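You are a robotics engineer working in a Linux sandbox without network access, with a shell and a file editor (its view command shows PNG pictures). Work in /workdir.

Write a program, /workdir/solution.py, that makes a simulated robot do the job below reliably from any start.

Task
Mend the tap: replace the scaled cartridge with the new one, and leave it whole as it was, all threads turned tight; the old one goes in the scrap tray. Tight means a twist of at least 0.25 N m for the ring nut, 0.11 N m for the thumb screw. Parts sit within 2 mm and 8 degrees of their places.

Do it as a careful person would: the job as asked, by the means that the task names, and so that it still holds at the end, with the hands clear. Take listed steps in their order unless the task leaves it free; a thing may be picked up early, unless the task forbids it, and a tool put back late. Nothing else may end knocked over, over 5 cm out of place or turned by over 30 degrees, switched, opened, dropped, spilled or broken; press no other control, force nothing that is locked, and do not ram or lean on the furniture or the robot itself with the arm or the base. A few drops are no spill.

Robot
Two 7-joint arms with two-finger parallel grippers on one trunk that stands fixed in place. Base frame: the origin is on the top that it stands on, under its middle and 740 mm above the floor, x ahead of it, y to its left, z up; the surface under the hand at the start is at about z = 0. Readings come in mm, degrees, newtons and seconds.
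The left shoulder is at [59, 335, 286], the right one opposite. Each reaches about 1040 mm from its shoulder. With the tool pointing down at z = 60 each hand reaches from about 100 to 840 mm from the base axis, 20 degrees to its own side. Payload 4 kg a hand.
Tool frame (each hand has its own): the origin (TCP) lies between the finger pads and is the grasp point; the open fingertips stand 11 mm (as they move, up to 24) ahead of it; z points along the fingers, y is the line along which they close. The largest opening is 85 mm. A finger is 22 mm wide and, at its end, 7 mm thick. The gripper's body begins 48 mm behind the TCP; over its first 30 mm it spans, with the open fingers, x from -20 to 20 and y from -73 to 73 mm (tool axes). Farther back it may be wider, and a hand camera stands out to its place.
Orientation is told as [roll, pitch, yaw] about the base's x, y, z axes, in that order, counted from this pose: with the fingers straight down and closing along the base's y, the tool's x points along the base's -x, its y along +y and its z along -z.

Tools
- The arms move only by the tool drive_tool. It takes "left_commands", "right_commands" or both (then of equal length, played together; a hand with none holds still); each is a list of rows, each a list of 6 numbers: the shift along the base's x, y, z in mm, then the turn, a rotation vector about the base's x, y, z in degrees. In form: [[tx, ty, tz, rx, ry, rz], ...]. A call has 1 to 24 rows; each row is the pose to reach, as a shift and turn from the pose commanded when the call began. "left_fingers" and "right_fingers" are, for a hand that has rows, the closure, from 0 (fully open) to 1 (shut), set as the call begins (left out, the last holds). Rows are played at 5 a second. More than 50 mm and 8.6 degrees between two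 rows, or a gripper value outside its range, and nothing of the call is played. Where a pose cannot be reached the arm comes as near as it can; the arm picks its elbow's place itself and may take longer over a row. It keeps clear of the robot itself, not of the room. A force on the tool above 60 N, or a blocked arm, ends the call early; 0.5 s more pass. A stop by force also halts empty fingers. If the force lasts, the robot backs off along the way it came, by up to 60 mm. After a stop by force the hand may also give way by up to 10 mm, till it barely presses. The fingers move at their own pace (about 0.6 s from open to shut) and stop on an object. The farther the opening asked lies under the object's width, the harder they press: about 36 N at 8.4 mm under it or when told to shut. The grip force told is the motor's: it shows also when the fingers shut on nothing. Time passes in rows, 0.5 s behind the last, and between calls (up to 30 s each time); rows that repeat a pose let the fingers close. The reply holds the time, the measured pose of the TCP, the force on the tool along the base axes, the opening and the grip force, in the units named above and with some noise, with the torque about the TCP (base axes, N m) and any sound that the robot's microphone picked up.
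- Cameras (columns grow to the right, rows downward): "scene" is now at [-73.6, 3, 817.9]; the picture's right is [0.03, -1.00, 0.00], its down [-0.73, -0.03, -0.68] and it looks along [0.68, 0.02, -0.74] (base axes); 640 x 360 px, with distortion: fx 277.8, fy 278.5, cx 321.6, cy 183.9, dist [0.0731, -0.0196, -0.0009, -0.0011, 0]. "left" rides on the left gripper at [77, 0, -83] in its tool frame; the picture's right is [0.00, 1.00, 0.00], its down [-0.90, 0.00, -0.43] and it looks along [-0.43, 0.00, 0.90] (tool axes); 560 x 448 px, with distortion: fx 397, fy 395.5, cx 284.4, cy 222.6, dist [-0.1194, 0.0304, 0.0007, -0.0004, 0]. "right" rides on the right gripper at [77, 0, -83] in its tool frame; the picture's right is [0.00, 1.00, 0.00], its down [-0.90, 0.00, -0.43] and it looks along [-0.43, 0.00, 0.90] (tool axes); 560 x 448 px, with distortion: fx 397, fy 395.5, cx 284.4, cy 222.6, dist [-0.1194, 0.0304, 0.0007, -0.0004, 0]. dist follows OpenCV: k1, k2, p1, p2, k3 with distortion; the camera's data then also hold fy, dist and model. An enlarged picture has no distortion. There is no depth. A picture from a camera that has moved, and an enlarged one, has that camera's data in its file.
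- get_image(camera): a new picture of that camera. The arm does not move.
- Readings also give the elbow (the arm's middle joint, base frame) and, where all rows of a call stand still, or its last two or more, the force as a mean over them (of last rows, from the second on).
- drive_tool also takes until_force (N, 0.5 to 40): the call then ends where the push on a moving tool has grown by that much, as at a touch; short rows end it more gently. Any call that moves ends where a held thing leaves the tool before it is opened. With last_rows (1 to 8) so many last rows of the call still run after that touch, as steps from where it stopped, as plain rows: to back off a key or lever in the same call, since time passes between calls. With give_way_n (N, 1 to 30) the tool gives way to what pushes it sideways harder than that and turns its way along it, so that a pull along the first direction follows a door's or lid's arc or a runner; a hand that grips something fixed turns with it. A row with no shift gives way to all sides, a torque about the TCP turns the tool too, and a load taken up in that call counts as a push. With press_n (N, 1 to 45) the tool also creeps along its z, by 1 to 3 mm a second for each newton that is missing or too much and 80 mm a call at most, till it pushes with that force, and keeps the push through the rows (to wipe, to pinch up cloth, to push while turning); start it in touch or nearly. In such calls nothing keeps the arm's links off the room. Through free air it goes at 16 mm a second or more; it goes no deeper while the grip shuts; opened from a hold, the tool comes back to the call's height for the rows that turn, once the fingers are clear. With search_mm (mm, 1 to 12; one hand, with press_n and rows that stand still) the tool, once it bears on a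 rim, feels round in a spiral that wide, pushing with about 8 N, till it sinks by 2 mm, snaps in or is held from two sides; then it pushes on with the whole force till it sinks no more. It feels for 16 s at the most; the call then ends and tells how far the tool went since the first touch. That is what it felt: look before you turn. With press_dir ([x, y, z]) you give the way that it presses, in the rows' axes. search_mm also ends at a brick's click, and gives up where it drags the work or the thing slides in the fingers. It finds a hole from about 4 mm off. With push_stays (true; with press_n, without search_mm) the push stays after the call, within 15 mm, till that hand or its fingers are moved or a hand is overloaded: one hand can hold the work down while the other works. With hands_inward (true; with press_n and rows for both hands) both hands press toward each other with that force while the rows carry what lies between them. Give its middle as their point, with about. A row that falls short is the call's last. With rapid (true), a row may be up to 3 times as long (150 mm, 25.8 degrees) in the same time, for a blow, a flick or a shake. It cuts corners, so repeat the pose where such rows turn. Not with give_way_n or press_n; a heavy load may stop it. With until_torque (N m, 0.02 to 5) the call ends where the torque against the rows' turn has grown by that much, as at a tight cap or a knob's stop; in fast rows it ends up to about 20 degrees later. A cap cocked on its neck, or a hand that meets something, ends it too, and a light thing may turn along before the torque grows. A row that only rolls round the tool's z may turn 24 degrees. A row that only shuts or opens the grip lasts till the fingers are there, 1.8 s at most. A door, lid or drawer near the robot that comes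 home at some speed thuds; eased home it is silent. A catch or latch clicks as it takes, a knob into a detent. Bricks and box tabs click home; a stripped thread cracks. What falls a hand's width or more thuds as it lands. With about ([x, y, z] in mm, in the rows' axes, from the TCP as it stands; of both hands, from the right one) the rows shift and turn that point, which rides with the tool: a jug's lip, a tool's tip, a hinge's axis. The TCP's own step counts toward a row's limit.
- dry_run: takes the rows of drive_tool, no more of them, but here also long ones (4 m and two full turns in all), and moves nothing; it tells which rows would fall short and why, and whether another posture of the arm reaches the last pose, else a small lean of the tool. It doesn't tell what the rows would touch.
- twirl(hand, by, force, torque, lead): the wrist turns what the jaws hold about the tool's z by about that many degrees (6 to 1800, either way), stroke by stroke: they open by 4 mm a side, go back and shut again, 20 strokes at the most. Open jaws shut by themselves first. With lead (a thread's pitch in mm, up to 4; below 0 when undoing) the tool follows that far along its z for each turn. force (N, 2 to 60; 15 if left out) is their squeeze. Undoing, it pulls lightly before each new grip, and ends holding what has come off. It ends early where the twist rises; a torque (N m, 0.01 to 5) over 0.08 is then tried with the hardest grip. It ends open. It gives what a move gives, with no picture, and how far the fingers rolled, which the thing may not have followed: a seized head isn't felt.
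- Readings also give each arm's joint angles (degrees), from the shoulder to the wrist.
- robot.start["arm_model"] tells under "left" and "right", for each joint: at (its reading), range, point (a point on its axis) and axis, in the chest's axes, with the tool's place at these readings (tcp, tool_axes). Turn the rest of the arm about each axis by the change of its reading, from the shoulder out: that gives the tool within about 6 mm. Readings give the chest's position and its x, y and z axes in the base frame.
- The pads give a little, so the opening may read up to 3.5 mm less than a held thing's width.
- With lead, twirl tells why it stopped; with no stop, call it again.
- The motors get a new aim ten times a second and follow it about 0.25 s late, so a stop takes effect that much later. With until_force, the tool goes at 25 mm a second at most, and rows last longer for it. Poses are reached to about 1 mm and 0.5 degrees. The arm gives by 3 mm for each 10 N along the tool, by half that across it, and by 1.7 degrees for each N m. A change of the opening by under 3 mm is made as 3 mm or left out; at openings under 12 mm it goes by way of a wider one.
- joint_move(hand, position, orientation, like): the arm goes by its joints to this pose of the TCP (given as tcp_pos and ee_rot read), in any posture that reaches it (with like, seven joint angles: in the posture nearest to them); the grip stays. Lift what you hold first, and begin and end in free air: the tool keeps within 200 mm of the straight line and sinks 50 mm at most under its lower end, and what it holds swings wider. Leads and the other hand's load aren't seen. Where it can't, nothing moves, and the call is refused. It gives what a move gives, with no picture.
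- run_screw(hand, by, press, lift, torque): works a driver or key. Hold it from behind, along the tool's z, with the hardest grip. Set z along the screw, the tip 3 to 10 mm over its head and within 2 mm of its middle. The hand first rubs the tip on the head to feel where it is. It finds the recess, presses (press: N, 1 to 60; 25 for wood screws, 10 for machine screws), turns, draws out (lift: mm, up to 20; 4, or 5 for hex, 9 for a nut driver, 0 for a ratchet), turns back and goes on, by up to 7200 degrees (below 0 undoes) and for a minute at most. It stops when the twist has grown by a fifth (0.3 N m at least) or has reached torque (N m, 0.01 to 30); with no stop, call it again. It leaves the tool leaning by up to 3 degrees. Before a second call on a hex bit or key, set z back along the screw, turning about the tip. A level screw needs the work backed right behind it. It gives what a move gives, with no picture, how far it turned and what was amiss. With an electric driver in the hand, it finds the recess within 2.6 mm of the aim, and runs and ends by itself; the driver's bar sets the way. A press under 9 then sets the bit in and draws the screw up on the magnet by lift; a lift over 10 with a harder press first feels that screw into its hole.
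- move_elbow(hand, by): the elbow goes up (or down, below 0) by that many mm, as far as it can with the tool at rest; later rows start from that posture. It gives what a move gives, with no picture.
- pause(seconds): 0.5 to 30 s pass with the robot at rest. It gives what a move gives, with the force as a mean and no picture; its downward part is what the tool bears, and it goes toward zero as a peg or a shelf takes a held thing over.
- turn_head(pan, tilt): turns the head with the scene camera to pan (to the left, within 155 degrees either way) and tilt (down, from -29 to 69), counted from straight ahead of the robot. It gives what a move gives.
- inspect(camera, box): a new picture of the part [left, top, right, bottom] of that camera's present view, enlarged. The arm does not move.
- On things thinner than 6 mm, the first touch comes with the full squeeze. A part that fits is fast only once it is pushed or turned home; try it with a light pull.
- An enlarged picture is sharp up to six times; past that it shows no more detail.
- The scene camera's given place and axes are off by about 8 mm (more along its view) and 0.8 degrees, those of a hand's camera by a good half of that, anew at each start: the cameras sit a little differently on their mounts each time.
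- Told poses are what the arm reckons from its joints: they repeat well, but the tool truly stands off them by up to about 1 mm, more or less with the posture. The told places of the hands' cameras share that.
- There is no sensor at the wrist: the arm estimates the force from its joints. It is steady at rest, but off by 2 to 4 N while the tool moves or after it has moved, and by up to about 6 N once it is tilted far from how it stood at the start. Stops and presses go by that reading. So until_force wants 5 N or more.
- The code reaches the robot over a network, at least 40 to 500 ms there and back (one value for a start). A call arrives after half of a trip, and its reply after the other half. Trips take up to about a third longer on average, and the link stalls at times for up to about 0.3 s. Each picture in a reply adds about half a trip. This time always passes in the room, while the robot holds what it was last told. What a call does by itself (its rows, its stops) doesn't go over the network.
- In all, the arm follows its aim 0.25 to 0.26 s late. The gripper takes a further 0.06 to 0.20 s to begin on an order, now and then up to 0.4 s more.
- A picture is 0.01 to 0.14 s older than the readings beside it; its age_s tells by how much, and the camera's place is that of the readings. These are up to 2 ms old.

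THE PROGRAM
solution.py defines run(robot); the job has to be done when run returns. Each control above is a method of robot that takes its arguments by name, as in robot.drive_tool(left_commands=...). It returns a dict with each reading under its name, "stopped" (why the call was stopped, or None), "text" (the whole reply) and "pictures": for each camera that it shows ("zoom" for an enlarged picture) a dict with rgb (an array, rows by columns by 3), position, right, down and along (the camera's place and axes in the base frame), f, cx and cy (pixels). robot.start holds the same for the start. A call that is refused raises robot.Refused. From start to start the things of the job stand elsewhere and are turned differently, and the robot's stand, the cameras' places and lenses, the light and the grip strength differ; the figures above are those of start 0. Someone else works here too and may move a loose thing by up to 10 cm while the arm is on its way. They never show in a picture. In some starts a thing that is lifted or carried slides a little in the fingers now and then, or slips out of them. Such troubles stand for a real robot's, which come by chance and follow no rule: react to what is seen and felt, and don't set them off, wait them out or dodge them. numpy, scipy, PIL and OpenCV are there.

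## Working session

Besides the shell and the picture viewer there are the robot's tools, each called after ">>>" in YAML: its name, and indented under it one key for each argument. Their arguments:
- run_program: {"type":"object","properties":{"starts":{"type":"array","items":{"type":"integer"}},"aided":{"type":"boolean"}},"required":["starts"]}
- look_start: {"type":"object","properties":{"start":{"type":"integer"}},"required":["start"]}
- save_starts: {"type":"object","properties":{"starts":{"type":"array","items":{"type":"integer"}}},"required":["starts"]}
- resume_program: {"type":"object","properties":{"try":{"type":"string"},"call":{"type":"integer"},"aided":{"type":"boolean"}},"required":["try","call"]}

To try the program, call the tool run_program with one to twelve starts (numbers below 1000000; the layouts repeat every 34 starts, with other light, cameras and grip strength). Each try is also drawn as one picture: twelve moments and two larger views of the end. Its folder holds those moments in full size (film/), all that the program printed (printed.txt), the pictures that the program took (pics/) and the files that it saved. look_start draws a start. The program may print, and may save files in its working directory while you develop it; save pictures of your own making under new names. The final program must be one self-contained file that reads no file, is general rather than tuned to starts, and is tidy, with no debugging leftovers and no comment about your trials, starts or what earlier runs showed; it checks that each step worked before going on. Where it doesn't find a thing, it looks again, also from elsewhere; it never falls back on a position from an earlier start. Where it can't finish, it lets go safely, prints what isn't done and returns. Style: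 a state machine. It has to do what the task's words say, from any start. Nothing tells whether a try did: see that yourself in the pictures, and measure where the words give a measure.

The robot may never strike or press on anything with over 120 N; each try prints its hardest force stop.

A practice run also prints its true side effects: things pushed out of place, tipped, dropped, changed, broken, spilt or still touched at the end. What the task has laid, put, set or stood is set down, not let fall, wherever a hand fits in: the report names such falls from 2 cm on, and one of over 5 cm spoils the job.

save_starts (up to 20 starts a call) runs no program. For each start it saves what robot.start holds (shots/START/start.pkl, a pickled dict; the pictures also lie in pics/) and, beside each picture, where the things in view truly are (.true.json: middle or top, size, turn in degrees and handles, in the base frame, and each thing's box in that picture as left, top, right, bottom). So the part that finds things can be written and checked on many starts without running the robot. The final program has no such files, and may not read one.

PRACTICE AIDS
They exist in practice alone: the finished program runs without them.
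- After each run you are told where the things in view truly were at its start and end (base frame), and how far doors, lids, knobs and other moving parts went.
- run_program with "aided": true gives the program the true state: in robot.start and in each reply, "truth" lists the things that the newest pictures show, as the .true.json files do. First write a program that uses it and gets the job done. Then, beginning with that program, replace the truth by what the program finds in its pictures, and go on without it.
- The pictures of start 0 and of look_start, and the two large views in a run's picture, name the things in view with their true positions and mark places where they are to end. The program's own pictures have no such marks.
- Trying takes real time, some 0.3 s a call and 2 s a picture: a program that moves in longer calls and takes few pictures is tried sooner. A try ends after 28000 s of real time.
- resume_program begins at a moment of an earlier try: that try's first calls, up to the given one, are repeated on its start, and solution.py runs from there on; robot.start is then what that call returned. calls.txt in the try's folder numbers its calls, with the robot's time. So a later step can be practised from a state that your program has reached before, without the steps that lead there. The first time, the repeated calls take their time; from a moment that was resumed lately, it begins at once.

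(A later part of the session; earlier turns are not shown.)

View /workdir/v.png

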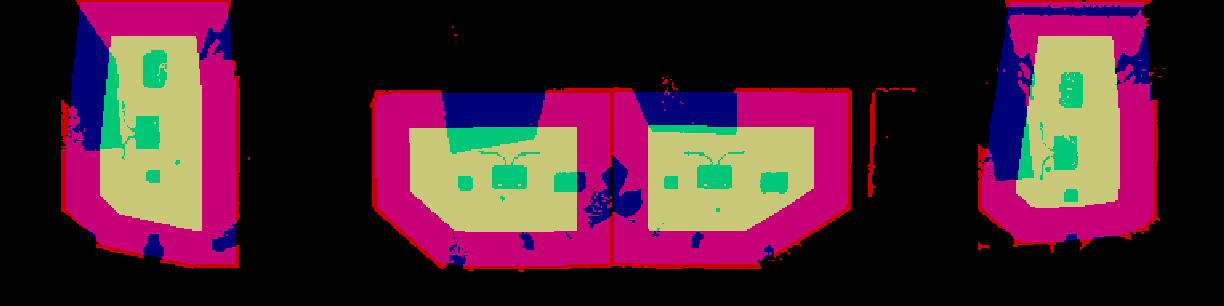

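```bash
cd /workdir && ls && wc -l src/*.py && cat build.sh && cat src/a_geometry.py src/b_vision.py
```

```text
aided.py
base.py
build.sh
c1.py
c10.py
c11.py
c12.py
c13.py
c14.py
c2.py
c3.py
c4.py
c5.py
c6.py
c7.py
c8.py
c9.py
cal1.py
cal2.py
core.py
dbg.py
dev
drops.py
ds.py
e1.py
e10.py
e11.py
e12.py
e2.py
e3.py
e4.py
e5.py
e6.py
e7.py
e8.py
e9.py
ed.py
exp.py
g1.py
g2.py
inj.py
lg.sh
lib0.py
mkres.py
mont.py
my
o.png
parts.py
pics
pt1.py
rect.py
res.py
runs
sc1.py
shots
solution.py
src
src_023
src_025
src_031
src_041
start0
t0.py
t1.py
t2.py
t3.py
t4.py
t5.py
t6.py
t7.py
t8.py
t9.py
tab.py
tr.py
u1.py
u2.py
u3.py
u4.py
u5.py
u6.py
util.py
v.png
v1.py
v2.py
v3.py
vis.py
w1.py
w10.py
w11.py
w12.py
w13.py
w2.py
w3.py
w4.py
w5.py
w6.py
w7.py
w8.py
w9.py
  113 src/a_geometry.py
  276 src/b_vision.py
  252 src/c_things.py
  232 src/d_arm.py
  162 src/e_bench.py
  334 src/f_hand.py
  344 src/g_job.py
 1713 total
#!/bin/bash
# build.sh [extra files...] : concatenates src into solution.py
cd /workdir
python3 - "$@" <<'PY'
import sys,glob
parts=[open(f).read().rstrip('\n') for f in sorted(glob.glob('src/[a-z]_*.py'))]
open('core.py','w').write('\n\n\n'.join(parts)+'\n')
extra=[open(f).read().rstrip('\n') for f in sys.argv[1:] if f!='-n']
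if '-n' not in sys.argv: open('solution.py','w').write('\n\n\n'.join(parts+extra)+'\n')
PY
"""Mend the mixer tap: take it apart, scrap the scaled cartridge, fit the new one and put it together.

One arm does the work. The scene camera finds the tap, the hand's camera is calibrated on it, and
every part is measured by fitting a model of its edges to the pictures. Units: mm, degrees, newtons.
"""
from collections import Counter
from contextlib import suppress
from dataclasses import dataclass
from itertools import product

import cv2
import numpy as np
from scipy.optimize import least_squares
from scipy.spatial.transform import Rotation

UP = np.array([0., 0., 1.])
DOWN = np.diag([-1., 1., -1.])


class Stuck(Exception):
    """The job cannot go on."""


class Dropped(Exception):
    """The part has left the fingers."""


# ---------------------------------------------------------------- geometry

def turn(axes, angles):
    return Rotation.from_euler(axes, angles, degrees=True).as_matrix()


def wrap(angle, period=360.):
    return (angle + period / 2) % period - period / 2


def heading(vector):
    return np.degrees(np.arctan2(vector[1], vector[0]))


def unit(angle):
    return np.array([np.cos(np.radians(angle)), np.sin(np.radians(angle)), 0.])


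def at(point, z):
    return np.array([point[0], point[1], z], float)


def apart(a, b):
    """Level distance between points."""
    return np.linalg.norm((np.asarray(a) - b)[..., :2], axis=-1)


def level_grid(centre, half, step):
    span = np.arange(-half, half + step / 2, step)
    return centre + np.stack(np.meshgrid(span, span, [0.], indexing='ij'), -1)[:, :, 0]


class Pose:
    """A frame; calling it takes points from the frame into its parent."""

    def __init__(self, origin, axes=np.eye(3)):
        self.origin, self.axes = np.array(origin, float), axes

    def __call__(self, points):
        return np.asarray(points, float) @ self.axes.T + self.origin

    def __matmul__(self, other):
        return Pose(self(other.origin), self.axes @ other.axes)

    def local(self, points):
        return (points - self.origin) @ self.axes

    def inverse(self):
        return Pose(self.local(np.zeros(3)), self.axes.T)

    def shifted(self, shift):
        return Pose(self.origin + shift, self.axes)

    def spun(self, angle):
        return Pose(self.origin, self.axes @ turn('z', angle))

    def nudged(self, step, frame=np.eye(3), about=np.zeros(3)):
        """Shifted by step[:3] and turned by step[3:] in the frame's axes, about a point of its own."""
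        spin = Rotation.from_rotvec(frame @ step[3:], degrees=True).as_matrix()
        pivot = self(about)
        return Pose(pivot + spin @ (self.origin - pivot) + frame @ step[:3], spin @ self.axes)

    @property
    def z(self):
        return self.origin[2]

    @property
    def yaw(self):
        return heading(self.axes[:, 0])

    @property
    def tilt(self):
        return np.degrees(np.arccos(np.clip(self.axes[2, 2], -1, 1)))


def tool(position, yaw, lean=0.):
    """A tool pose with a level closing line; a lean above 0 lifts the camera's side."""
    return Pose(position, turn('yz', [lean, yaw]) @ DOWN)


def attitude(pose):
    """The yaw and lean of a tool pose."""
    yaw = heading(pose.axes[:, 1]) - 90
    return yaw, np.degrees(np.arctan2(-pose.axes[:, 2] @ unit(yaw), -pose.axes[2, 2]))


# ---------------------------------------------------------------- pictures

BENCH_CHROMA = (-.17, .15)


def sample(image, pixels):
    count = pixels.size // 2
    rows = np.resize(pixels.astype(np.float32), (count // 512 + 1, 512, 2))
    return cv2.remap(image, rows, None, cv2.INTER_LINEAR).reshape(-1, 3)[:count].reshape(*pixels.shape[:-1], 3)


def chroma(rgb):
    """Log ratios of red to green and of green to blue."""
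    level = np.log(rgb.astype(np.float32) + 8)
    return level[..., 0] - level[..., 1], level[..., 1] - level[..., 2]


def is_bench(rgb):
    red, yellow = chroma(rgb)
    return (red < -.075) & (red > -.4) & (yellow > .03) & (yellow < .32)


def is_wood(rgb):
    red, yellow = chroma(rgb)
    return (red > .1) & (red < .5) & (yellow > .27) & (yellow < .8)


def is_blue(rgb):
    red, yellow = chroma(rgb)
    return (red < -.12) & (yellow < -.1)


def is_red(rgb):
    red, yellow = chroma(rgb)
    return (red > .5) & (yellow < .35)


def is_gold(rgb):
    red, yellow = chroma(rgb)
    return (red > -.1) & (yellow > .45)


def is_brown(rgb):
    red, yellow = chroma(rgb)
    return (red > -.06) & (red < .4) & (yellow > .1)


def is_chrome(rgb):
    """Chrome is grey, or green where it mirrors the bench."""
    red, yellow = chroma(rgb)
    return (np.abs(red + .05) < .27) & (np.abs(yellow - .07) < .25)


def densest(mask, grid, width):
    """The grid's point with the most of the mask in a square of that width round it, and the share there."""
    size = int(width / apart(grid[0, 0], grid[0, 1])) | 1
    share = cv2.blur(cv2.blur(mask.astype(np.float32), (size, size)), (size // 3 | 1, size // 3 | 1))
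    return grid[np.unravel_index(share.argmax(), share.shape)], share.max()


class View:
    """A picture with its camera; mount corrects the camera's place in the hand's axes, gains its colour cast."""

    def __init__(self, picture, hand=Pose(np.zeros(3)), mount=np.zeros(6), gains=np.ones(3)):
        self.picture, self.hand, self.gains = picture, hand, gains
        self.rgb = np.ascontiguousarray(picture['rgb'])
        self.size = np.array(self.rgb.shape[1::-1])
        self.focal = np.array([picture['f'], picture.get('fy', picture['f'])])
        self.middle = np.array([picture['cx'], picture['cy']])
        self.dist = np.array(picture.get('dist', np.zeros(5)), float)
        self.slopes = {}
        self.remount(mount)

    def remount(self, mount):
        told = np.array([self.picture[name] for name in ('right', 'down', 'along')], float)
        self.position = np.array(self.picture['position']) + self.hand.axes @ mount[:3]
        self.axes = told @ Rotation.from_rotvec(self.hand.axes @ mount[3:], degrees=True).as_matrix().T

    def project(self, points):
        local = (points - self.position) @ self.axes.T
        depth = np.maximum(local[..., 2], 1.)
        x, y = local[..., 0] / depth, local[..., 1] / depth
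        k1, k2, p1, p2, _ = self.dist
        r = np.minimum(x * x + y * y, 2.5)
        bend = 1 + k1 * r + k2 * r * r
        bent = [x * bend + 2 * p1 * x * y + p2 * (r + 2 * x * x), y * bend + p1 * (r + 2 * y * y) + 2 * p2 * x * y]
        return np.stack(bent, -1) * self.focal + self.middle

    def inside(self, pixels):
        return np.all((pixels > 3) & (pixels < self.size - 4), -1)

    def scale(self, point):
        """Pixels for each mm at a point."""
        return self.focal[0] / max(30., (point - self.position) @ self.axes[2])

    def colours(self, points):
        """The colours at the points; black outside the picture."""
        return sample(self.rgb, self.project(points)) * self.gains

    def balance(self, points):
        """Set the gains by points that lie mostly on the bare bench."""
        pixels = self.project(points)
        red, yellow = np.median(chroma(sample(self.rgb, pixels)[self.inside(pixels)]), 1)
        self.gains = np.exp(np.clip([BENCH_CHROMA[0] - red, 0, yellow - BENCH_CHROMA[1]], -.2, .2))

    def box(self, centre, half):
        """The part of the picture that shows so many mm round a point."""
        reach = np.minimum(half * self.scale(centre) * self.size / self.size[1], self.size / 2)
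        middle = np.clip(self.project(centre), reach, self.size - reach)
        return [int(round(v)) for v in (*(middle - reach), *(middle + reach))]

    def contrast(self, pixels, normals, blur):
        """The change of colour at the pixels, along the normals and across them."""
        blur = max(.75, round(blur * 4) / 4)
        if blur not in self.slopes:
            smooth = cv2.GaussianBlur(np.sqrt(self.rgb.astype(np.float32) * 255), (0, 0), blur)
            self.slopes[blur] = [cv2.Sobel(smooth, -1, *way, scale=blur / 3.2) for way in ((1, 0), (0, 1))]
        gx, gy = (sample(slope, pixels) for slope in self.slopes[blur])
        nx, ny = normals[..., :1], normals[..., 1:]
        return np.linalg.norm(gx * nx + gy * ny, axis=-1), np.linalg.norm(gy * nx - gx * ny, axis=-1)

    def hidden(self, points, screens):
        """Which points lie behind one of the screens (functions that tell if points are in a solid)."""
        way = self.position - points
        way = way / np.linalg.norm(way, axis=-1, keepdims=True)
        rays = points[..., None, :] + way[..., None, :] * np.geomspace(1, 380, 60)[:, None]
        return np.any([screen(rays).any(-1) for screen in screens], 0) | ~self.inside(self.project(points))


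# ---------------------------------------------------------------- edge models

def circle(radius, z, x=0., y=0., gap=2.):
    """Edge points with their tangents."""
    angle = np.linspace(0, 2 * np.pi, max(12, int(2 * np.pi * radius / gap)), endpoint=False)
    cos, sin, zero = np.cos(angle), np.sin(angle), np.zeros_like(angle)
    return np.stack([x + radius * cos, y + radius * sin, z + zero, -sin, cos, zero], 1)


def line(a, b, gap=2.5):
    a, way = np.array(a, float), np.subtract(b, a)
    count = max(2, int(round(np.linalg.norm(way) / gap)))
    points = a + way * (np.arange(count)[:, None] + .5) / count
    return np.hstack([points, np.tile(way / np.linalg.norm(way), (count, 1))])


def rectangle(x, y, z, gap, corner=0.):
    return np.vstack([line((corner - x, side * y, z), (x - corner, side * y, z), gap) for side in (-1, 1)] +
                     [line((side * x, corner - y, z), (side * x, y - corner, z), gap) for side in (-1, 1)])


def bar(x0, z0, x1, z1, y, gap=3.):
    """The top of a bar that reaches out along x."""
    return np.vstack([line((x0, side * y, z0), (x1, side * y, z1), gap) for side in (-1, 1)] +
                     [line((x1, -y, z1), (x1, y, z1), gap)])


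class Shape:
    """Edges of a thing, with the cones (z0, z1, r0, r1) and boxes (x0, x1, y0, y1, z0, z1) that fill it.

    flanks are cylinders (z0, z1, r) whose outline counts as an edge too.
    """

    def __init__(self, edges, cones=(), boxes=(), flanks=()):
        self.edges, self.cones, self.boxes, self.flanks = np.vstack(edges), cones, boxes, flanks
        self.bounds = np.stack([self.edges[:, :3].min(0), self.edges[:, :3].max(0)], 1).ravel()

    def fills(self, points):
        radius, z = np.hypot(points[..., 0], points[..., 1]), points[..., 2]
        full = np.zeros(z.shape, bool)
        for z0, z1, r0, r1 in self.cones:
            full |= (z > z0 + .3) & (z < z1 - .3) & (radius < r0 + (r1 - r0) * (z - z0) / (z1 - z0) - .6)
        for box in self.boxes:
            full |= np.all((points > np.add(box[::2], .3)) & (points < np.subtract(box[1::2], .3)), -1)
        return full

    def screen(self, pose):
        return lambda points: self.fills(pose.local(points))

    def trace(self, view, pose, screens):
        """The edge points in sight, their pixels and the edges' normals there."""
        eye, edges = pose.local(view.position), [self.edges]
        for z0, z1, radius in self.flanks:
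            if apart(eye, 0) > 1.5 * radius:
                side = np.degrees(np.arccos(radius / apart(eye, 0)))
                rims = [radius * unit(heading(eye) + sign * side) for sign in (-1, 1)]
                edges += [line(at(rim, z0), at(rim, z1)) for rim in rims]
        edges = np.vstack(edges)
        edges = edges[~view.hidden(pose(edges[:, :3]), [self.screen(pose), *screens])]
        pixels = view.project(pose(edges[:, :3]))
        along = view.project(pose(edges[:, :3] + edges[:, 3:])) - pixels
        return edges[:, :3], pixels, along[:, ::-1] * [1, -1] / (np.linalg.norm(along, axis=1, keepdims=True) + 1e-9)


def search(view, shape, poses, half, step, screens=(), weight=None):
    """The pose, shifted level within half, that puts the shape's edges best on the picture's; and its merit.

    weight(pose, shifts) tells how likely each shift is on other grounds.
    """
    shifts = level_grid(np.zeros(3), half, step).reshape(-1, 1, 3)
    best, merit = poses[0], -1.
    for pose in poses:
        points, _, normals = shape.trace(view, pose, screens)
        if len(points) > len(shape.edges) / 5:
            blur = .4 * step * view.scale(pose.origin)
            along, across = view.contrast(view.project(pose(points) + shifts), normals, blur)
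            merits = np.mean((along - across) / (along + across + 10), 1) * (weight(pose, shifts) if weight else 1)
            if merits.max() > merit:
                best, merit = pose.shifted(shifts[merits.argmax(), 0]), merits.max()
    return best, merit


def pair_up(view, shape, pose, reach, screens=()):
    """For each edge point in sight: the picture's edge within reach of it, and how clear that is."""
    points, pixels, normals = shape.trace(view, pose, screens)
    if not len(points):
        return points, pixels, normals, np.zeros(0)
    scale = view.scale(pose(points.mean(0)))
    span = np.linspace(-1, 1, 25)
    offsets = span * max(2., reach * scale)
    along, across = view.contrast(pixels[:, None] + normals[:, None] * offsets[:, None], normals[:, None], .2 * scale)
    clear = np.clip(along - 1.5 * across, 0, None) ** 2
    clear = clear / (clear + 12 ** 2)
    clear[:, 1:-1] *= (along[:, 1:-1] >= along[:, :-2]) & (along[:, 1:-1] > along[:, 2:])
    rows = np.arange(len(points))
    peak = 1 + np.argmax((clear * (1 - span ** 2 / 2))[:, 1:-1], 1)
    before, top, after = (along[rows, peak + k] for k in (-1, 0, 1))
    between = np.clip((before - after) / (2 * (before - 2 * top + after) - 1e-6), -.5, .5)
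    shift = offsets[peak] + between * (offsets[1] - offsets[0])
    return points, pixels + normals * shift[:, None], normals, clear[rows, peak]


def misses(view, pose, pairs, soft):
    """Residuals of the paired edges; those far over soft (mm) count for little."""
    points, pixels, normals, clear = pairs
    if not len(points):
        return clear
    miss = np.sum((view.project(pose(points)) - pixels) * normals, 1) / view.scale(pose(points.mean(0)))
    return np.sign(miss) * np.sqrt(clear * np.log1p((miss / soft) ** 2))


def refine(view, shape, start, slack, screens=(), frame=np.eye(3), about=np.zeros(3), reaches=(2., 1., .6)):
    """The pose fitted to the picture, and the share of its edges that are seen.

    slack tells how far it is likely to lie off the start: three shifts and three turns in the frame's axes.
    """
    spread = np.diag(slack)[:, np.nonzero(slack)[0]]
    change, pose = np.zeros(spread.shape[1]), start
    for reach in reaches:
        pairs = pair_up(view, shape, pose, reach, screens)
        change = least_squares(
            lambda x: np.r_[misses(view, start.nudged(spread @ x, frame, about), pairs, reach / 3), x],
            change, max_nfev=12).x
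        pose = start.nudged(spread @ change, frame, about)
    clear = pair_up(view, shape, pose, .6, screens)[3]
    return pose, clear.sum() / max(len(clear), len(shape.edges) / 3)


def adjust(sights, pose, riders=()):
    """The hand camera's mount and a thing's level pose that agree with all sights: (view, paired edges).

    riders are sights of what is fixed to the hand.
    """
    def placed(x):
        return pose.nudged(np.array([x[6], x[7], 0, 0, 0, x[8]]))

    def residuals(x, soft):
        for view, _ in sights:
            view.remount(x[:6])
        return np.hstack([*(misses(view, placed(x), pairs, soft) for view, pairs in sights),
                          *(misses(view, view.hand, pairs, soft) for view, pairs in riders),
                          x[:6] / [2, 2, 2, .2, .2, .2]])

    change = np.zeros(9)
    for soft in (5., 1., .4):
        change = least_squares(residuals, change, args=(soft,), max_nfev=20).x
    return change[:6], placed(change)
```

```bash
cd /workdir && cat src/c_things.py src/d_arm.py src/e_bench.py
```

```text
# ---------------------------------------------------------------- the things

SCREW_TOP, HUB_TOP, BLOCK_TOP, TRAY_FLOOR, TRAY_RIM, TIPPED = 181., 168., 36., 4., 30., 13.2
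SEEN, SURE = .42, .6  # shares of a part's edges that a picture has to show

# The tap's frame lies on the bench under its axis, with x along the spout.
BODY = dict(cones=[(BLOCK_TOP, 146, 27, 27), (146, 165, 9, 9)], boxes=[(0, 114, -14, 14, 68, 95)])
MARKS = [rectangle(55, 85, BLOCK_TOP, 5, 8), circle(6.9, SCREW_TOP, gap=1.1),
         *[circle(3.3, 37.5, x, y, 1.5) for x in (-42, 42) for y in (-72, 72)],
         *[circle(2.7, BLOCK_TOP, 12, y, 1.2) for y in (-58, 58)]]
TAP_MARKS = Shape(MARKS, BODY['cones'] + [(146, 167, 20, 20), (167, SCREW_TOP, 10, 10)],
                  BODY['boxes'] + [(0, 87, -11, 11, 155, 176)])
TAP = Shape([*MARKS, bar(30, 85, 111.5, 93.6, 12.2), bar(22, 166, 84.4, 173.2, 8.4)], TAP_MARKS.cones,
            [(0, 112, -13, 13, 68, 84), (0, 85, -9, 9, 155, 165)])
OPEN_TAP = Shape(MARKS, BODY['cones'], BODY['boxes'] + [(-55, 55, -85, 85, 0, BLOCK_TOP)])
# The pads of the open fingers, in the tool's frame.
PADS = Shape([line((x0, side * y0, z0), (x1, side * y1, z1), 1.4) for side in (-1, 1) for x0, y0, z0, x1, y1, z1 in (
    (11, 44.43, 7, 11, 44.43, -25), (11, 49.59, 7, 11, 49.59, -25), (11, 44, 7.78, 11, 49.5, 7.78),
    (-11, 42.95, 6, -11, 42.95, -15), (5, 42.95, 11.28, -5, 42.95, 11.28))])
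TRAY = Shape([rectangle(65, 50, TRAY_RIM, 4, 14), rectangle(62, 47, TRAY_RIM, 4, 14)])
STEM = Shape([rectangle(4.9, 4.9, 70.9, 1, .5), circle(2.45, 70.9, gap=.9)])
CARTRIDGE = Shape([circle(15.05, 4.85), circle(14.45, 39.6), circle(10.6, 39.4), circle(9.4, 53.2), STEM.edges],
                  [(5, 39.5, 15, 15), (39.5, 53.2, 10.5, 10.5)], [(-5, 5, -5, 5, 52, 71)],
                  [(6, 38, 15), (41, 52, 10.55)])


@dataclass(frozen=True)
class Part:
    """A part of the tap; its frame lies at the middle of its foot."""
    name: str
    shape: Shape
    colour: object  # tells the part's pixels
    width: float  # where it is gripped
    grip_from: float  # the fingers bear from this height up
    height: float
    seat: float  # height of its foot on the tap
    entry: float  # how far over its seat it is clear of the tap
    loose: float  # how far over its seat it rests before it is pushed or screwed down
    feeler: float  # the opening with which the fingertips meet its top
    waist: tuple  # the point where it is gripped when it has fallen over
    girth: float  # its width there
    rests: tuple = (0, 90, 180)  # the turns about its y axis in which it can lie on the bench
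    period: float = 15.  # turn after which it fits again
    marked: bool = False  # whether pictures show how it is turned
    snug: bool = False  # whether it is a push fit

    @property
    def middle(self):
        return UP * self.height / 2

    @property
    def span(self):
        """How far round its middle a picture of it has to reach."""
        return np.clip(1.8 * np.abs(self.shape.bounds[:4]).max(), 45, 62)

    @property
    def skin(self):
        """Points that show the part's colour."""
        _, top, _, radius = self.shape.cones[0]
        return circle(radius - 2.5, top, gap=6)[:, :3]

    def pitch(self, pose):
        """Which of its rests the pose is."""
        return min(self.rests, key=lambda pitch: abs(pitch - pose.tilt))

    def lie(self, pitch):
        """Its pose on the ground in that rest, with its middle over the origin."""
        axes = turn('y', -pitch)
        return Pose(at(-axes @ self.middle, -(self.shape.edges[:, :3] @ axes[2]).min(initial=0)), axes)

    def grasp(self, yaw, lean):
        """The tool's pose on the upright part, in the part's frame."""
        hand, slant = tool(np.zeros(3), yaw, lean), np.radians(abs(lean))
        contact = self.grip_from + 6 * np.cos(slant) + 11 * np.sin(slant)
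        return hand.shifted(contact * UP - hand(pad_point(self.width)))

    def clasp(self, yaw, angle, pitches):
        """The tool's pose on its waist, coming from that angle off its axis; clear of the ground in these rests."""
        hand = tool(np.zeros(3), yaw, -angle if yaw else angle)
        hand = hand.shifted(self.waist - hand(pad_point(self.girth)))
        for lie in map(self.lie, pitches):
            corners = lie(hand([[x, 0, fingertip(self.girth)] for x in (-11, 11)]))
            hand = hand.shifted(lie.axes[2] * max(0, 1.5 - corners[:, 2].min()))
        return hand


SCREW = Part('thumb screw', Shape(
    [circle(9.9, 4.2, gap=1.2), circle(9.9, 16, gap=1.2), circle(6.9, 17, gap=1.2), circle(1.8, -7, gap=1.2)],
    [(4, 16.8, 10, 10), (-7, 4, 2.3, 2.3)], flanks=[(5, 15, 9.9), (-6, 3, 2)]),
    is_chrome, width=20, grip_from=5, height=17, seat=164, entry=16, loose=2.7, feeler=0,
    waist=(0, 0, 9), girth=20)
HANDLE = Part('handle', Shape(
    [circle(19, 1.1), circle(18.95, 17.6), circle(18.05, 19), circle(2.9, 19, gap=1.2), rectangle(5.4, 5.4, 0, 1.4, .5),
     bar(22, 15, 84.8, 23, 9), bar(22, 8.6, 85.5, 16.6, 9)],
    [(.5, 18.8, 19, 19), (18, 31, 10, 10)], [(x, x + 8, -9, 9, 6.4 + x / 7.85, 12.4 + x / 7.85) for x in range(20, 80, 8)],
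    [(2, 16, 19)]),
    is_chrome, width=38, grip_from=3, height=19, seat=149, entry=21, loose=0, feeler=27,
    waist=(48, 0, 15), girth=18, rests=(0, 176), period=360, marked=True)
DOME = Part('dome cover', Shape(
    [circle(25.45, .5), circle(23.6, 0), circle(25.45, 23), circle(14, 30.2, gap=1.5), circle(11.2, 30.2, gap=1.5)],
    [(0, 23, 25.5, 25.5), (23, 30, 25.5, 14)], flanks=[(1, 22, 25.4)]),
    is_chrome, width=51, grip_from=4, height=30, seat=116, entry=52, loose=4, feeler=25,
    waist=(0, 0, 12), girth=51, period=360, snug=True)
NUT = Part('ring nut', Shape(
    [circle(22, -.2), circle(19.9, -.2), circle(21.7, 18.7), circle(11.9, 18.7, gap=1.2)],
    [(0, 18.7, 22, 22)], flanks=[(1, 17, 22)]),
    is_gold, width=44, grip_from=3.5, height=19, seat=119, entry=50, loose=4.4, feeler=28, waist=(0, 0, 9.5), girth=44)
OLD, NEW = (Part(name, CARTRIDGE, colour, width=21, grip_from=41, height=71, seat=93, entry=43, loose=27.5, feeler=0,
                 waist=(0, 0, 26), girth=30, rests=(0, 90), period=180, marked=True, snug=True)
            for name, colour in (('scaled cartridge', is_brown), ('new cartridge', is_blue)))


@dataclass(frozen=True)
class Thread:
    """Something that the fingers screw down."""
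    part: Part
    grip_height: float  # of the TCP
    turns: float
    pitch: float
    tight: float  # N m

    @property
    def name(self):
        return self.part.name


SCREW_THREAD = Thread(SCREW, grip_height=193.5, turns=4, pitch=.7, tight=.15)
NUT_THREAD = Thread(NUT, grip_height=143.5, turns=3, pitch=1.45, tight=.35)


def tumbled(pitch):
    """The rest that is a quarter turn nearer to upright."""
    return 90 if pitch > 90 else 0


def faces(view, pose):
    """Whether a part's top is turned to the camera."""
    eye = pose.local(view.position)
    return eye[2] > np.linalg.norm(eye) / 4


def tint(view, part, pose, shifts=0.):
    """How far the picture shows the part's colour at the pose; the screw is best told by its red and blue cap."""
    if part is SCREW and faces(view, pose):
        red, yellow = chroma(view.colours(pose(circle(4, part.height)[:, :3]) + shifts))
        return 2 * np.minimum(np.mean(red > np.maximum(yellow, .25), -1), np.mean(red + yellow < -.15, -1))
    return part.colour(view.colours(pose(part.skin) + shifts)).mean(-1)


def telling_yaws(part, pose):
    """The yaws of the tool at which its camera tells which way up a part lies: along the lever, or onto the cap."""
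    if part is HANDLE:
        return pose.yaw, pose.yaw + 180
    return (heading(-pose.axes[:, 2]),) if part is SCREW and part.pitch(pose) == 90 else ()


def locate(view, part, poses, half, screens):
    """The likeliest of the poses, shifted level within half; and its merit."""
    def tinted(pose, shifts):
        return np.sqrt(tint(view, part, pose, shifts))

    tile = min(half, 24)
    tiled = [pose.shifted(shift) for pose in poses for shift in level_grid(np.zeros(3), half - tile, 2 * tile).reshape(-1, 3)]
    tiled = [pose for pose in tiled if view.inside(view.project(pose(part.middle)))] or poses
    return search(view, part.shape, tiled, tile, max(1., tile / 12), screens, tinted)


def stance(view, part, pose, slopes, screens):
    """The pose, or one tipped by one of the slopes: a part may lean on something, a cartridge on its rim."""
    def lowest(pose):
        return min(pose.z, pose(part.shape.edges[:, :3])[:, 2].min())

    tipped = [pose.nudged(np.r_[0, 0, 0, slope * unit(way)], about=part.middle) for slope in slopes for way in range(0, 360, 15)]
    tipped = [other.shifted(max(0, lowest(pose) - lowest(other)) * UP) for other in tipped]
    return search(view, part.shape, [pose, *tipped], 7, .7, screens)[0]


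def swivel(view, part, pose, yaws, screens):
    """The pose, turned about the vertical by the best of the yaws."""
    turned = [pose.nudged(np.r_[np.zeros(5), yaw], about=part.middle) for yaw in yaws]
    return search(view, part.shape, turned, 2, .5, screens)[0]


def settle(view, part, pose, screens):
    """The pose fitted to the picture, and the share of its edges that are seen; 0 if the colour is wrong."""
    give = float(pose.tilt > 5)
    pose, share = refine(view, part.shape, pose, [2, 2, give / 2, give, give, 3 * max(give, part.marked)], screens,
                         about=part.middle)
    # Seen from the side, the rims of a ring are straight lines, which many things have.
    eye = pose.local(view.position)
    plain = part in (DOME, NUT) and abs(eye[2]) < apart(eye, 0) / 4
    return pose, share * (tint(view, part, pose) > .2) * (.7 if plain else 1)


def recognise(view, part, spot, half, screens):
    """The part's pose within half of a spot on the ground, however it lies there; and the share of its edges seen."""
    fits = []
    for pitch in part.rests:
        yaws = range(0, 360, 10) if pitch == 90 else range(0, 360, 60) if part is HANDLE else [0]
        poses = [Pose(spot, turn('z', yaw)) @ part.lie(pitch) for yaw in yaws]
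        poses = [pose for pose in poses if (part, pitch) != (SCREW, 90) or faces(view, pose)]
        if not poses:
            continue
        pose, _ = locate(view, part, poses, half, screens)
        if pitch == 90 or part is HANDLE:
            pose = swivel(view, part, pose, range(-8, 9, 2) if pitch == 90 else range(0, 360, 2), screens)
        elif part.shape is CARTRIDGE:
            pose = stance(view, part, pose, [TIPPED], screens)
            pose, _ = search(view, STEM, [pose.spun(yaw) for yaw in range(0, 90, 3)], 2, .5, screens)
        fits.append(settle(view, part, pose, screens))
        if part is SCREW and fits[-1][1] > SEEN:
            break
    pose, share = max(fits, key=lambda fit: fit[1])
    if share < SURE and part is not SCREW:
        for other, _ in fits:
            tipped = [stance(view, part, other.nudged(np.r_[np.zeros(5), yaw], about=part.middle), (8, 16, 24), screens)
                      for yaw in ((-6, -3, 0, 3, 6) if part is HANDLE else (0,))]
            leaning, leaning_share = max((settle(view, part, one, screens) for one in tipped), key=lambda fit: fit[1])
            if leaning_share > share + .1:
                pose, share = leaning, leaning_share - .05
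    if part is NEW and not part.pitch(pose) and pin_marks(view, pose, screens) < 0:
        pose = pose.spun(90)
    return pose, share


def pin_marks(view, pose, screens):
    """How much paler the cartridge's shoulder is on its x axis, where the pins are marked, than on its y axis."""
    patch = level_grid(np.array([12.8, 0, 39.6]), .6, .6).reshape(-1, 3) * [1, 2, 1]
    pallor = []
    for yaw in (0, 90):
        points = np.vstack([pose.spun(yaw + back)(patch) for back in (0, 180)])
        seen = ~view.hidden(points, [CARTRIDGE.screen(pose), *screens])
        red, yellow = chroma(view.colours(points))
        pallor.append(np.mean((red + yellow)[seen]) if seen.sum() > 4 else np.nan)
    return pallor[0] - pallor[1]


def fit_held(view, part, expected, width, screens):
    """The pose of a part between the fingers, where it can slide and pivot; and the share of its edges seen."""
    frame, pivot = view.hand.axes, expected.local(view.hand(pad_point(width)))
    slack = [1.5, .3, 1.5, .3, 3, 2 * part.marked]

    def around(pose, shifts, tilts):
        return [pose.nudged(np.array([0, 0, z, 0, tilt, 0]), frame, pivot) for z in shifts for tilt in tilts]

    pose, share = refine(view, part.shape, expected, slack, screens, frame, pivot, (.8, .6))
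    slid, _ = search(view, part.shape, around(expected, range(-9, 16, 3), range(-20, 21, 5)), 10, 1.25, screens)
    if part is HANDLE:
        slid, _ = search(view, part.shape, [slid.spun(yaw) for yaw in range(-20, 21, 2)], 1.25, 1.25, screens)
    slid, _ = search(view, part.shape, around(slid, range(-3, 4), range(-6, 7, 2)), 2.4, .4, screens)
    slid, slid_share = refine(view, part.shape, slid, slack, screens, frame, pivot, (1., .8, .6))
    return (slid, slid_share) if slid_share > share + .04 else (pose, share)
# ---------------------------------------------------------------- the arm

UPPER_ARM, FOREARM, WRIST = 420., 314., 310.
LET_SLIP = 'left the tool'
CAMERA = Pose([77, 0, -83], turn('zy', [90, -25.47]))


def fingertip(opening):
    """How far the fingertips stand ahead of the TCP."""
    return np.interp(opening, [0, 25, 40, 55, 70, 85], [23.9, 24, 22.8, 20.1, 16.3, 11])


def pad_point(width):
    """The point of the tool's axis at which the pads take a thing of that width."""
    return (fingertip(width) - 6) * UP


def hand_points(opening, width):
    """Points on the hand's outside, in the tool's frame, as it closes from an opening to a width."""
    inner, tip = opening / 2, fingertip(width)
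    slices = [(tip, 11, inner, inner + 7), (tip - 18, 11, inner, inner + 9), (tip - 38, 14, inner, inner + 22),
              (-34, 19, inner, min(73, inner + 40)), (-50, 20, 0, 72), (-78, 20, 0, 73)]
    points = [(x, side * y, z) for z, depth, near, far in slices
              for x in (-depth, 0, depth) for y in np.linspace(near, far, 3) for side in (-1, 1)]
    points += [at(46 * unit(angle), z) for z in (-85, -125, -170, -220, -270, -320) for angle in range(0, 360, 30)]
    points += [(x, y, z) for x in (55, 80, 105) for y in (-45, 0, 45) for z in (-68, -110)]
    return np.array(points, float)


class Arm:
    """One arm with its fingers and camera; keeps track of the pose that was last commanded."""

    def __init__(self, robot, side):
        self.robot, self.side, self.reply = robot, side, robot.start
        self.sign = 1 if side == 'left' else -1
        joints = robot.start['arm_model'][side]['point']
        self.shoulder = at(joints[0], joints[1][2]) + robot.start['chest position']
        self.aim, self.holding, self.snapped = self.pose, False, False
        self.mount, self.gains = np.zeros(6), np.ones(3)
        self.first_view = self.view(robot.start['pictures'][side])
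< truncated lines 293-357 >
...(float, spin)]
                                            for pose, spin in zip(poses, turns)]
        if opening is not None:
            options[f'{self.side}_fingers'] = float(np.clip(1 - opening / 85, 0, 1))
        self.reply = self.robot.drive_tool(**options)
        stop = self.reply['stopped'] or ('out of reach' if 'out of reach' in self.reply['text'] else '')
        self.snapped |= 'snap' in self.reply['text'].partition('heard')[2]
        force = self.read('wrist_force')
        loaded = np.linalg.norm(force) > 6
        if stop or 'press_n' in options:
            self.aim = self.pose.shifted(-.3 * force[2] * UP * loaded)
        elif loaded:
            self.aim = poses[-1]
        else:
            # The commanded pose is never told, so unloaded readings keep the reckoning from drifting.
            lag = Rotation.from_matrix(self.pose.axes @ poses[-1].axes.T).as_rotvec(degrees=True)
            self.aim = poses[-1].nudged(.3 * np.r_[self.pose.origin - poses[-1].origin, lag])
        if LET_SLIP in stop and self.holding:
            raise Dropped
        return stop

    def move(self, goal, step=40., opening=None, **options):
        """Go straight to the goal, turning the way that keeps the last joint in range."""
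        start = self.aim
        (yaw, lean), (last_yaw, last_lean) = attitude(start), attitude(goal)
        swing = wrap(last_yaw - yaw)
        if abs(swing) > 25:
            joint = -self.sign * self.read('joint angles')[6]
            twist = joint + wrap(self.twist(start) - joint)
            swing = self.twist(goal) - twist + wrap(heading(self.extension(goal)) - heading(self.extension(start)))
        way, wide = goal.origin - start.origin, abs(swing) > 100
        count = int(max(np.linalg.norm(way) / step, np.hypot(swing, last_lean - lean) / 7.5)) + 1
        for count in range(count, 3 * count + 2):
            poses = [self.within_reach(tool(start.origin + way * share, yaw + swing * share, lean + (last_lean - lean) * share))
                     for share in np.minimum(np.arange(1, count + 2) / count, 1)]
            if np.linalg.norm(np.diff([pose.origin for pose in (start, *poses)], axis=0), axis=1).max() < 48:
                break
        for rows in np.array_split(poses, -(-len(poses) // (11 if wide else 24))):
            stop = self.drive(rows, opening, **options)
            opening = None
            if stop:
                return self.move(goal, step, **options) if LET_SLIP in stop else stop
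            if wide:
                self.raise_elbow()
        return ''

    def go(self, goal, step=40., opening=None):
        """A move through free air, to the goal or as near as the arm reaches."""
        goal = self.within_reach(goal)
        stop = self.move(goal, step, opening)
        if stop == 'out of reach' and np.linalg.norm(self.pose.origin - goal.origin) > 4:
            self.untangle()
            self.move(Pose(at(goal.origin, self.aim.z), goal.axes))
            stop = self.move(goal, step)
        if stop and np.linalg.norm(self.pose.origin - goal.origin) > 4:
            raise Stuck(f'the arm did not get through ({stop})')

    def raise_elbow(self):
        """Turning the tool swings the elbow aside; bring it back over the line from shoulder to wrist."""
        if abs(self.read('joint angles')[2]) > 100:
            self.untangle()
        aside = np.inf
        for _ in range(4):
            before, aside = aside, abs((self.read('elbow') - self.shoulder) @ unit(heading(self.extension(self.pose)) + 90))
            if aside < 50 or aside > before - 5:
                return
            with suppress(self.robot.Refused):
                self.call('move_elbow', by=200)

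    def untangle(self):
        """Rise, and go by the joints to the posture with the elbow up."""
        start = self.aim
        way = float(np.clip(heading(self.extension(start)), -45, 45))
        self.move(Pose(at(start.origin, 340), start.axes))
        easy = at(self.shoulder + 430 * unit(way), 340)
        with suppress(self.robot.Refused):
            self.call('joint_move', position=easy.tolist(), orientation=[0, 0, wrap(way - 180)],
                      like=[-self.sign * way, 20, 0, 100, 0, 60, 0])
        self.move(Pose(at(start.origin, 340), start.axes))

    def grip(self, opening):
        self.drive([self.aim] * 4, opening)

    def roll(self, position, swing, opening, sink=0.):
        """Set the fingers, then turn the upright tool about its own axis."""
        yaw, count = attitude(self.aim)[0], int(abs(swing) / 23.5) + 1
        sunk = [tool(position - sink * UP, yaw + swing * row / count) for row in range(count + 1)]
        return self.drive([tool(position, yaw)] * 4 + sunk, opening)

    def lower(self, goal, over, step=2., force=6.):
        """Go down till something is touched, at most a little past the goal; tells how high over it that was."""
        height = np.inf
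        for _ in range(4):
            stop = self.move(goal.shifted(-over * UP), step, until_force=force)
            height, before = self.pose.z - goal.z, height
            if not stop or height < 2 or before - height < 1.5:
                break
        return height

    def press(self, force, rows=6, **options):
        """Push straight down."""
        return self.drive([self.aim] * rows, press_n=force, press_dir=[0, 0, -1], **options)

    def view(self, picture):
        """The picture with its camera, placed by the tool's reading."""
        axes = np.array([picture[name] for name in ('right', 'down', 'along')]).T @ CAMERA.axes.T
        hand = Pose(self.read('tcp_pos'), axes)
        return View(dict(picture, position=hand(CAMERA.origin)), hand, self.mount, self.gains)

    def look(self):
        return self.view(self.robot.get_image(camera=self.side)['pictures'][self.side])

    def zoom(self, centre, half):
        """An enlarged picture of so many mm round a point."""
        box = self.first_view.box(self.first_view.hand(self.pose.local(centre)), half)
        return self.view(self.robot.inspect(camera=self.side, box=box)['pictures']['zoom'])

    def screen(self):
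        """Tells which points lie in the fingers."""
        pose, inner, tip = self.pose, self.opening / 2, fingertip(self.opening)

        def fills(points):
            x, y, z = np.moveaxis(pose.local(points), -1, 0)
            back = np.clip(tip - 25 - z, 0, None)
            return (z < tip + 1) & (np.abs(x) < 12.5 + back / 4) & (np.abs(y) > inner - .3) & (np.abs(y) < inner + 13 + 2 * back)
        return fills


# ---------------------------------------------------------------- the bench

CELL, CLUTTER_TOP = 4., 28.
TRUNK = (-200, 130, -130, 130, 0, 700)
LEAFLET = (-150, 0, -300, 300, 0, 300)
TAP_BOXES = [(-55, 55, -85, 85, 0, BLOCK_TOP), (-25, 25, -25, 25, 0, 160), (0, 114, -14, 14, 0, 95)]


def box_distance(points, box):
    beyond = np.maximum(np.subtract(box[::2], points), points - box[1::2])
    return np.linalg.norm(np.clip(beyond, 0, None), axis=-1) + np.minimum(beyond.max(-1), 0)


def surroundings(pose, box, margin):
    """A screen that fills a box and the margin round it."""
    return lambda points: box_distance(pose.local(points), box) < margin


class Bench:
    """Where the things stand and how much room they leave."""

    def __init__(self, robot):
        self.robot = robot
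        self.mount = np.zeros(6)
        self.tap = self.tray = self.leaflet = None
        self.parts = {}
        self.cells = level_grid(np.array([500., 0., 0.]), 760, CELL)
        self.bare = np.zeros(self.cells.shape[:2], bool)
        self.clearing = self.back = None
        self.body = [TRUNK]

    def view(self, reply):
        view = View(reply['pictures']['scene'], mount=self.mount)
        view.balance(level_grid(np.array([380., 0., 0.]), 300, 10))
        return view

    def look(self):
        return self.view(self.robot.get_image(camera='scene'))

    def find_tap(self, view):
        """Note the tap's place, if the picture shows it."""
        grid = level_grid(np.array([480., 0., BLOCK_TOP]), 480, CELL)
        middle, wood = densest(is_wood(view.colours(grid)), grid, 130)
        pose, merit = search(view, TAP, [Pose(at(middle, 0), turn('z', yaw)) for yaw in range(0, 360, 5)], 36, 3)
        if wood > .3 and merit > .17:
            self.tap = pose
        return self.tap is not None

    def correct(self, view, tap):
        """Take the tap's true pose, and turn the scene camera so that it sees the tap there."""
        seen, true = (pose(BLOCK_TOP * UP) - view.position for pose in (self.tap, tap))
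        self.mount[3:] += np.degrees(np.cross(seen, true) / (seen @ true))
        self.tap = tap
        view.remount(self.mount)

    def find_tray(self, view, screens=()):
        """Note the tray's place, if the picture shows it."""
        grid = level_grid(at(self.tap.origin, TRAY_RIM), 500, CELL)
        middle, red = densest(is_red(view.colours(grid)), grid, 100)
        if red < .3:
            return False
        inner = level_grid(UP * TRAY_RIM, 1, .25).reshape(-1, 3) * [58, 43, 1]
        poses = [Pose(at(middle, self.tap.z), turn('z', yaw)) for yaw in range(0, 180, 5)]
        pose, merit = search(view, TRAY, poses, 42, 3, screens,
                             lambda pose, shifts: is_red(view.colours(pose(inner) + shifts)).mean(1) ** 2)
        if merit > .1:
            self.tray = pose
        return merit > .1

    def in_tray(self, view, part):
        """Whether the picture shows the part's colour with the tray's all round it."""
        grid = level_grid(self.tray(20 * UP), 70, 2)
        middle, share = densest(part.colour(view.colours(grid)) & ~is_red(view.colours(grid)), grid, 24)
        return share > .5 and is_red(view.colours(middle + circle(32, 0)[:, :3])).mean() > .4

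    def shown_bare(self, view):
        return cv2.medianBlur(is_bench(view.colours(self.cells)).astype(np.uint8), 3) > 0

    def remap(self, bare):
        """Note how far the bare bench reaches round each cell, and behind the tap, where a wall may stand."""
        self.bare = bare
        self.clearing = CELL * cv2.distanceTransform(bare.astype(np.uint8), cv2.DIST_L2, 5)
        self.back = self.tap.local(self.cells[self.clearing > 20])[:, 0].min(initial=-200) - 20

    def block(self, point, radius):
        self.remap(self.bare & (apart(self.cells, point) > radius))

    def still_bare(self, view, point, radius, screens):
        """Whether the picture shows nothing within the radius of the point; what it does show goes on the map."""
        taken = (apart(self.cells, point) < radius) & ~self.shown_bare(view)
        taken[taken] = ~view.hidden(self.cells[taken], screens)
        taken = cv2.erode(taken.astype(np.uint8), np.ones((4, 4), np.uint8)) > 0
        self.remap(self.bare & ~taken)
        return not taken.any()

    def ground(self, points):
        """The points, set down on the bench, on the tap's block or in the tray."""
        on_block = np.all(np.abs(self.tap.local(points)[..., :2]) < [55, 85], -1)
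        z = self.tap.z + BLOCK_TOP * on_block + TRAY_FLOOR * (self.into_tray(points) > 0)
        return np.concatenate([points[..., :2], z[..., None]], -1)

    def may_lie(self, part, pose):
        """Whether the part can lie there: not within another thing, nor off the bench."""
        middle = pose(part.middle)
        return self.distance(middle, part) > 0 and self.free(level_grid(middle, 100, 20)).max() > 20

    def into_tray(self, points):
        """How far inside the tray's walls the points are."""
        return np.min([62, 47] - np.abs(self.tray.local(points)[..., :2]), -1) if self.tray else 0 * points[..., 0]

    def strays(self, view, part, screens):
        """The spots where the picture shows the part's colour on what was bare bench, block or tray."""
        cells = self.ground(self.cells)
        colours = view.colours(cells)
        odd = part.colour(colours) & np.select([self.into_tray(cells) > 0, cells[..., 2] > self.tap.z, self.clearing > CELL],
                                               [~is_red(colours), ~is_wood(colours), ~is_bench(colours)], False)
        near = [surroundings(pose, box, 2) for pose, box in self.solids(part)]
        odd[odd] = ~view.hidden(cells[odd] + 2 * UP, [*screens, *near])
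        odd = cv2.morphologyEx(odd.astype(np.uint8), cv2.MORPH_OPEN, np.ones((2, 2), np.uint8))
        count, labels = cv2.connectedComponents(cv2.dilate(odd, np.ones((3, 3), np.uint8)))
        blobs = [cells[(labels == label) & (odd > 0)] for label in range(1, count)]
        spots = [blob.mean(0) for blob in blobs if 6 <= len(blob) < 500]
        return [self.ground(spot + (view.position - spot) * 15 / view.position[2]) for spot in spots]

    def survey(self, view):
        """Add the bench that the picture shows bare to the map, and fit the leaflet's foot behind the tap."""
        self.remap(self.bare | self.shown_bare(view))
        strip = level_grid(np.zeros(3), 1, .05) * [20, 180, 0]

        def step(foot):
            return np.mean((self.free(foot(strip)) > 0) * np.where(strip[..., 0] > 0, 1, -1.5))

        feet = [self.tap @ Pose([-behind, 0, 0], turn('z', yaw)) for behind in range(132, 300, 4) for yaw in range(-20, 21, 2)]
        foot = max(feet, key=step)
        self.leaflet = Pose(foot.origin, foot.axes @ turn('y', -25))

    def free(self, points):
        """How far the bare bench reaches round the points."""
        index = np.clip(np.rint((points - self.cells[0, 0]) / CELL).astype(int), 0, len(self.cells) - 1)
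        return self.clearing[index[..., 0], index[..., 1]]

    def inland(self, points):
        """How far the points lie from the edge of the bench, as far as it has been seen."""
        outline = cv2.convexHull(self.cells[self.clearing > 20][:, :2].astype(np.float32))
        return np.array([cv2.pointPolygonTest(outline, (float(x), float(y)), True) for x, y, _ in points])

    def screens(self, but=None):
        """What may hide a part."""
        return [OPEN_TAP.screen(self.tap)] + [part.shape.screen(pose) for part, pose in self.parts.items() if part is not but]

    def solids(self, but):
        solids = [(self.tap, box) for box in TAP_BOXES] + [(self.leaflet, LEAFLET)]
        solids += [(self.tap, (-2000, self.back, -2000, 2000, 0, 2000))] + [(Pose(np.zeros(3)), box) for box in self.body]
        return solids + [(pose, part.shape.bounds) for part, pose in self.parts.items() if part is not but]

    def distance(self, points, but):
        return np.min([box_distance(pose.local(points), box) for pose, box in self.solids(but)], 0)

    def room(self, points, but=None):
        """The distance from each point to the nearest thing, or to whatever may lie where the bench is not bare."""
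        level = np.maximum(self.free(points), self.into_tray(points))
        return np.minimum(np.hypot(level, np.clip(points[..., 2] - CLUTTER_TOP, 0, None)), self.distance(points, but))
```

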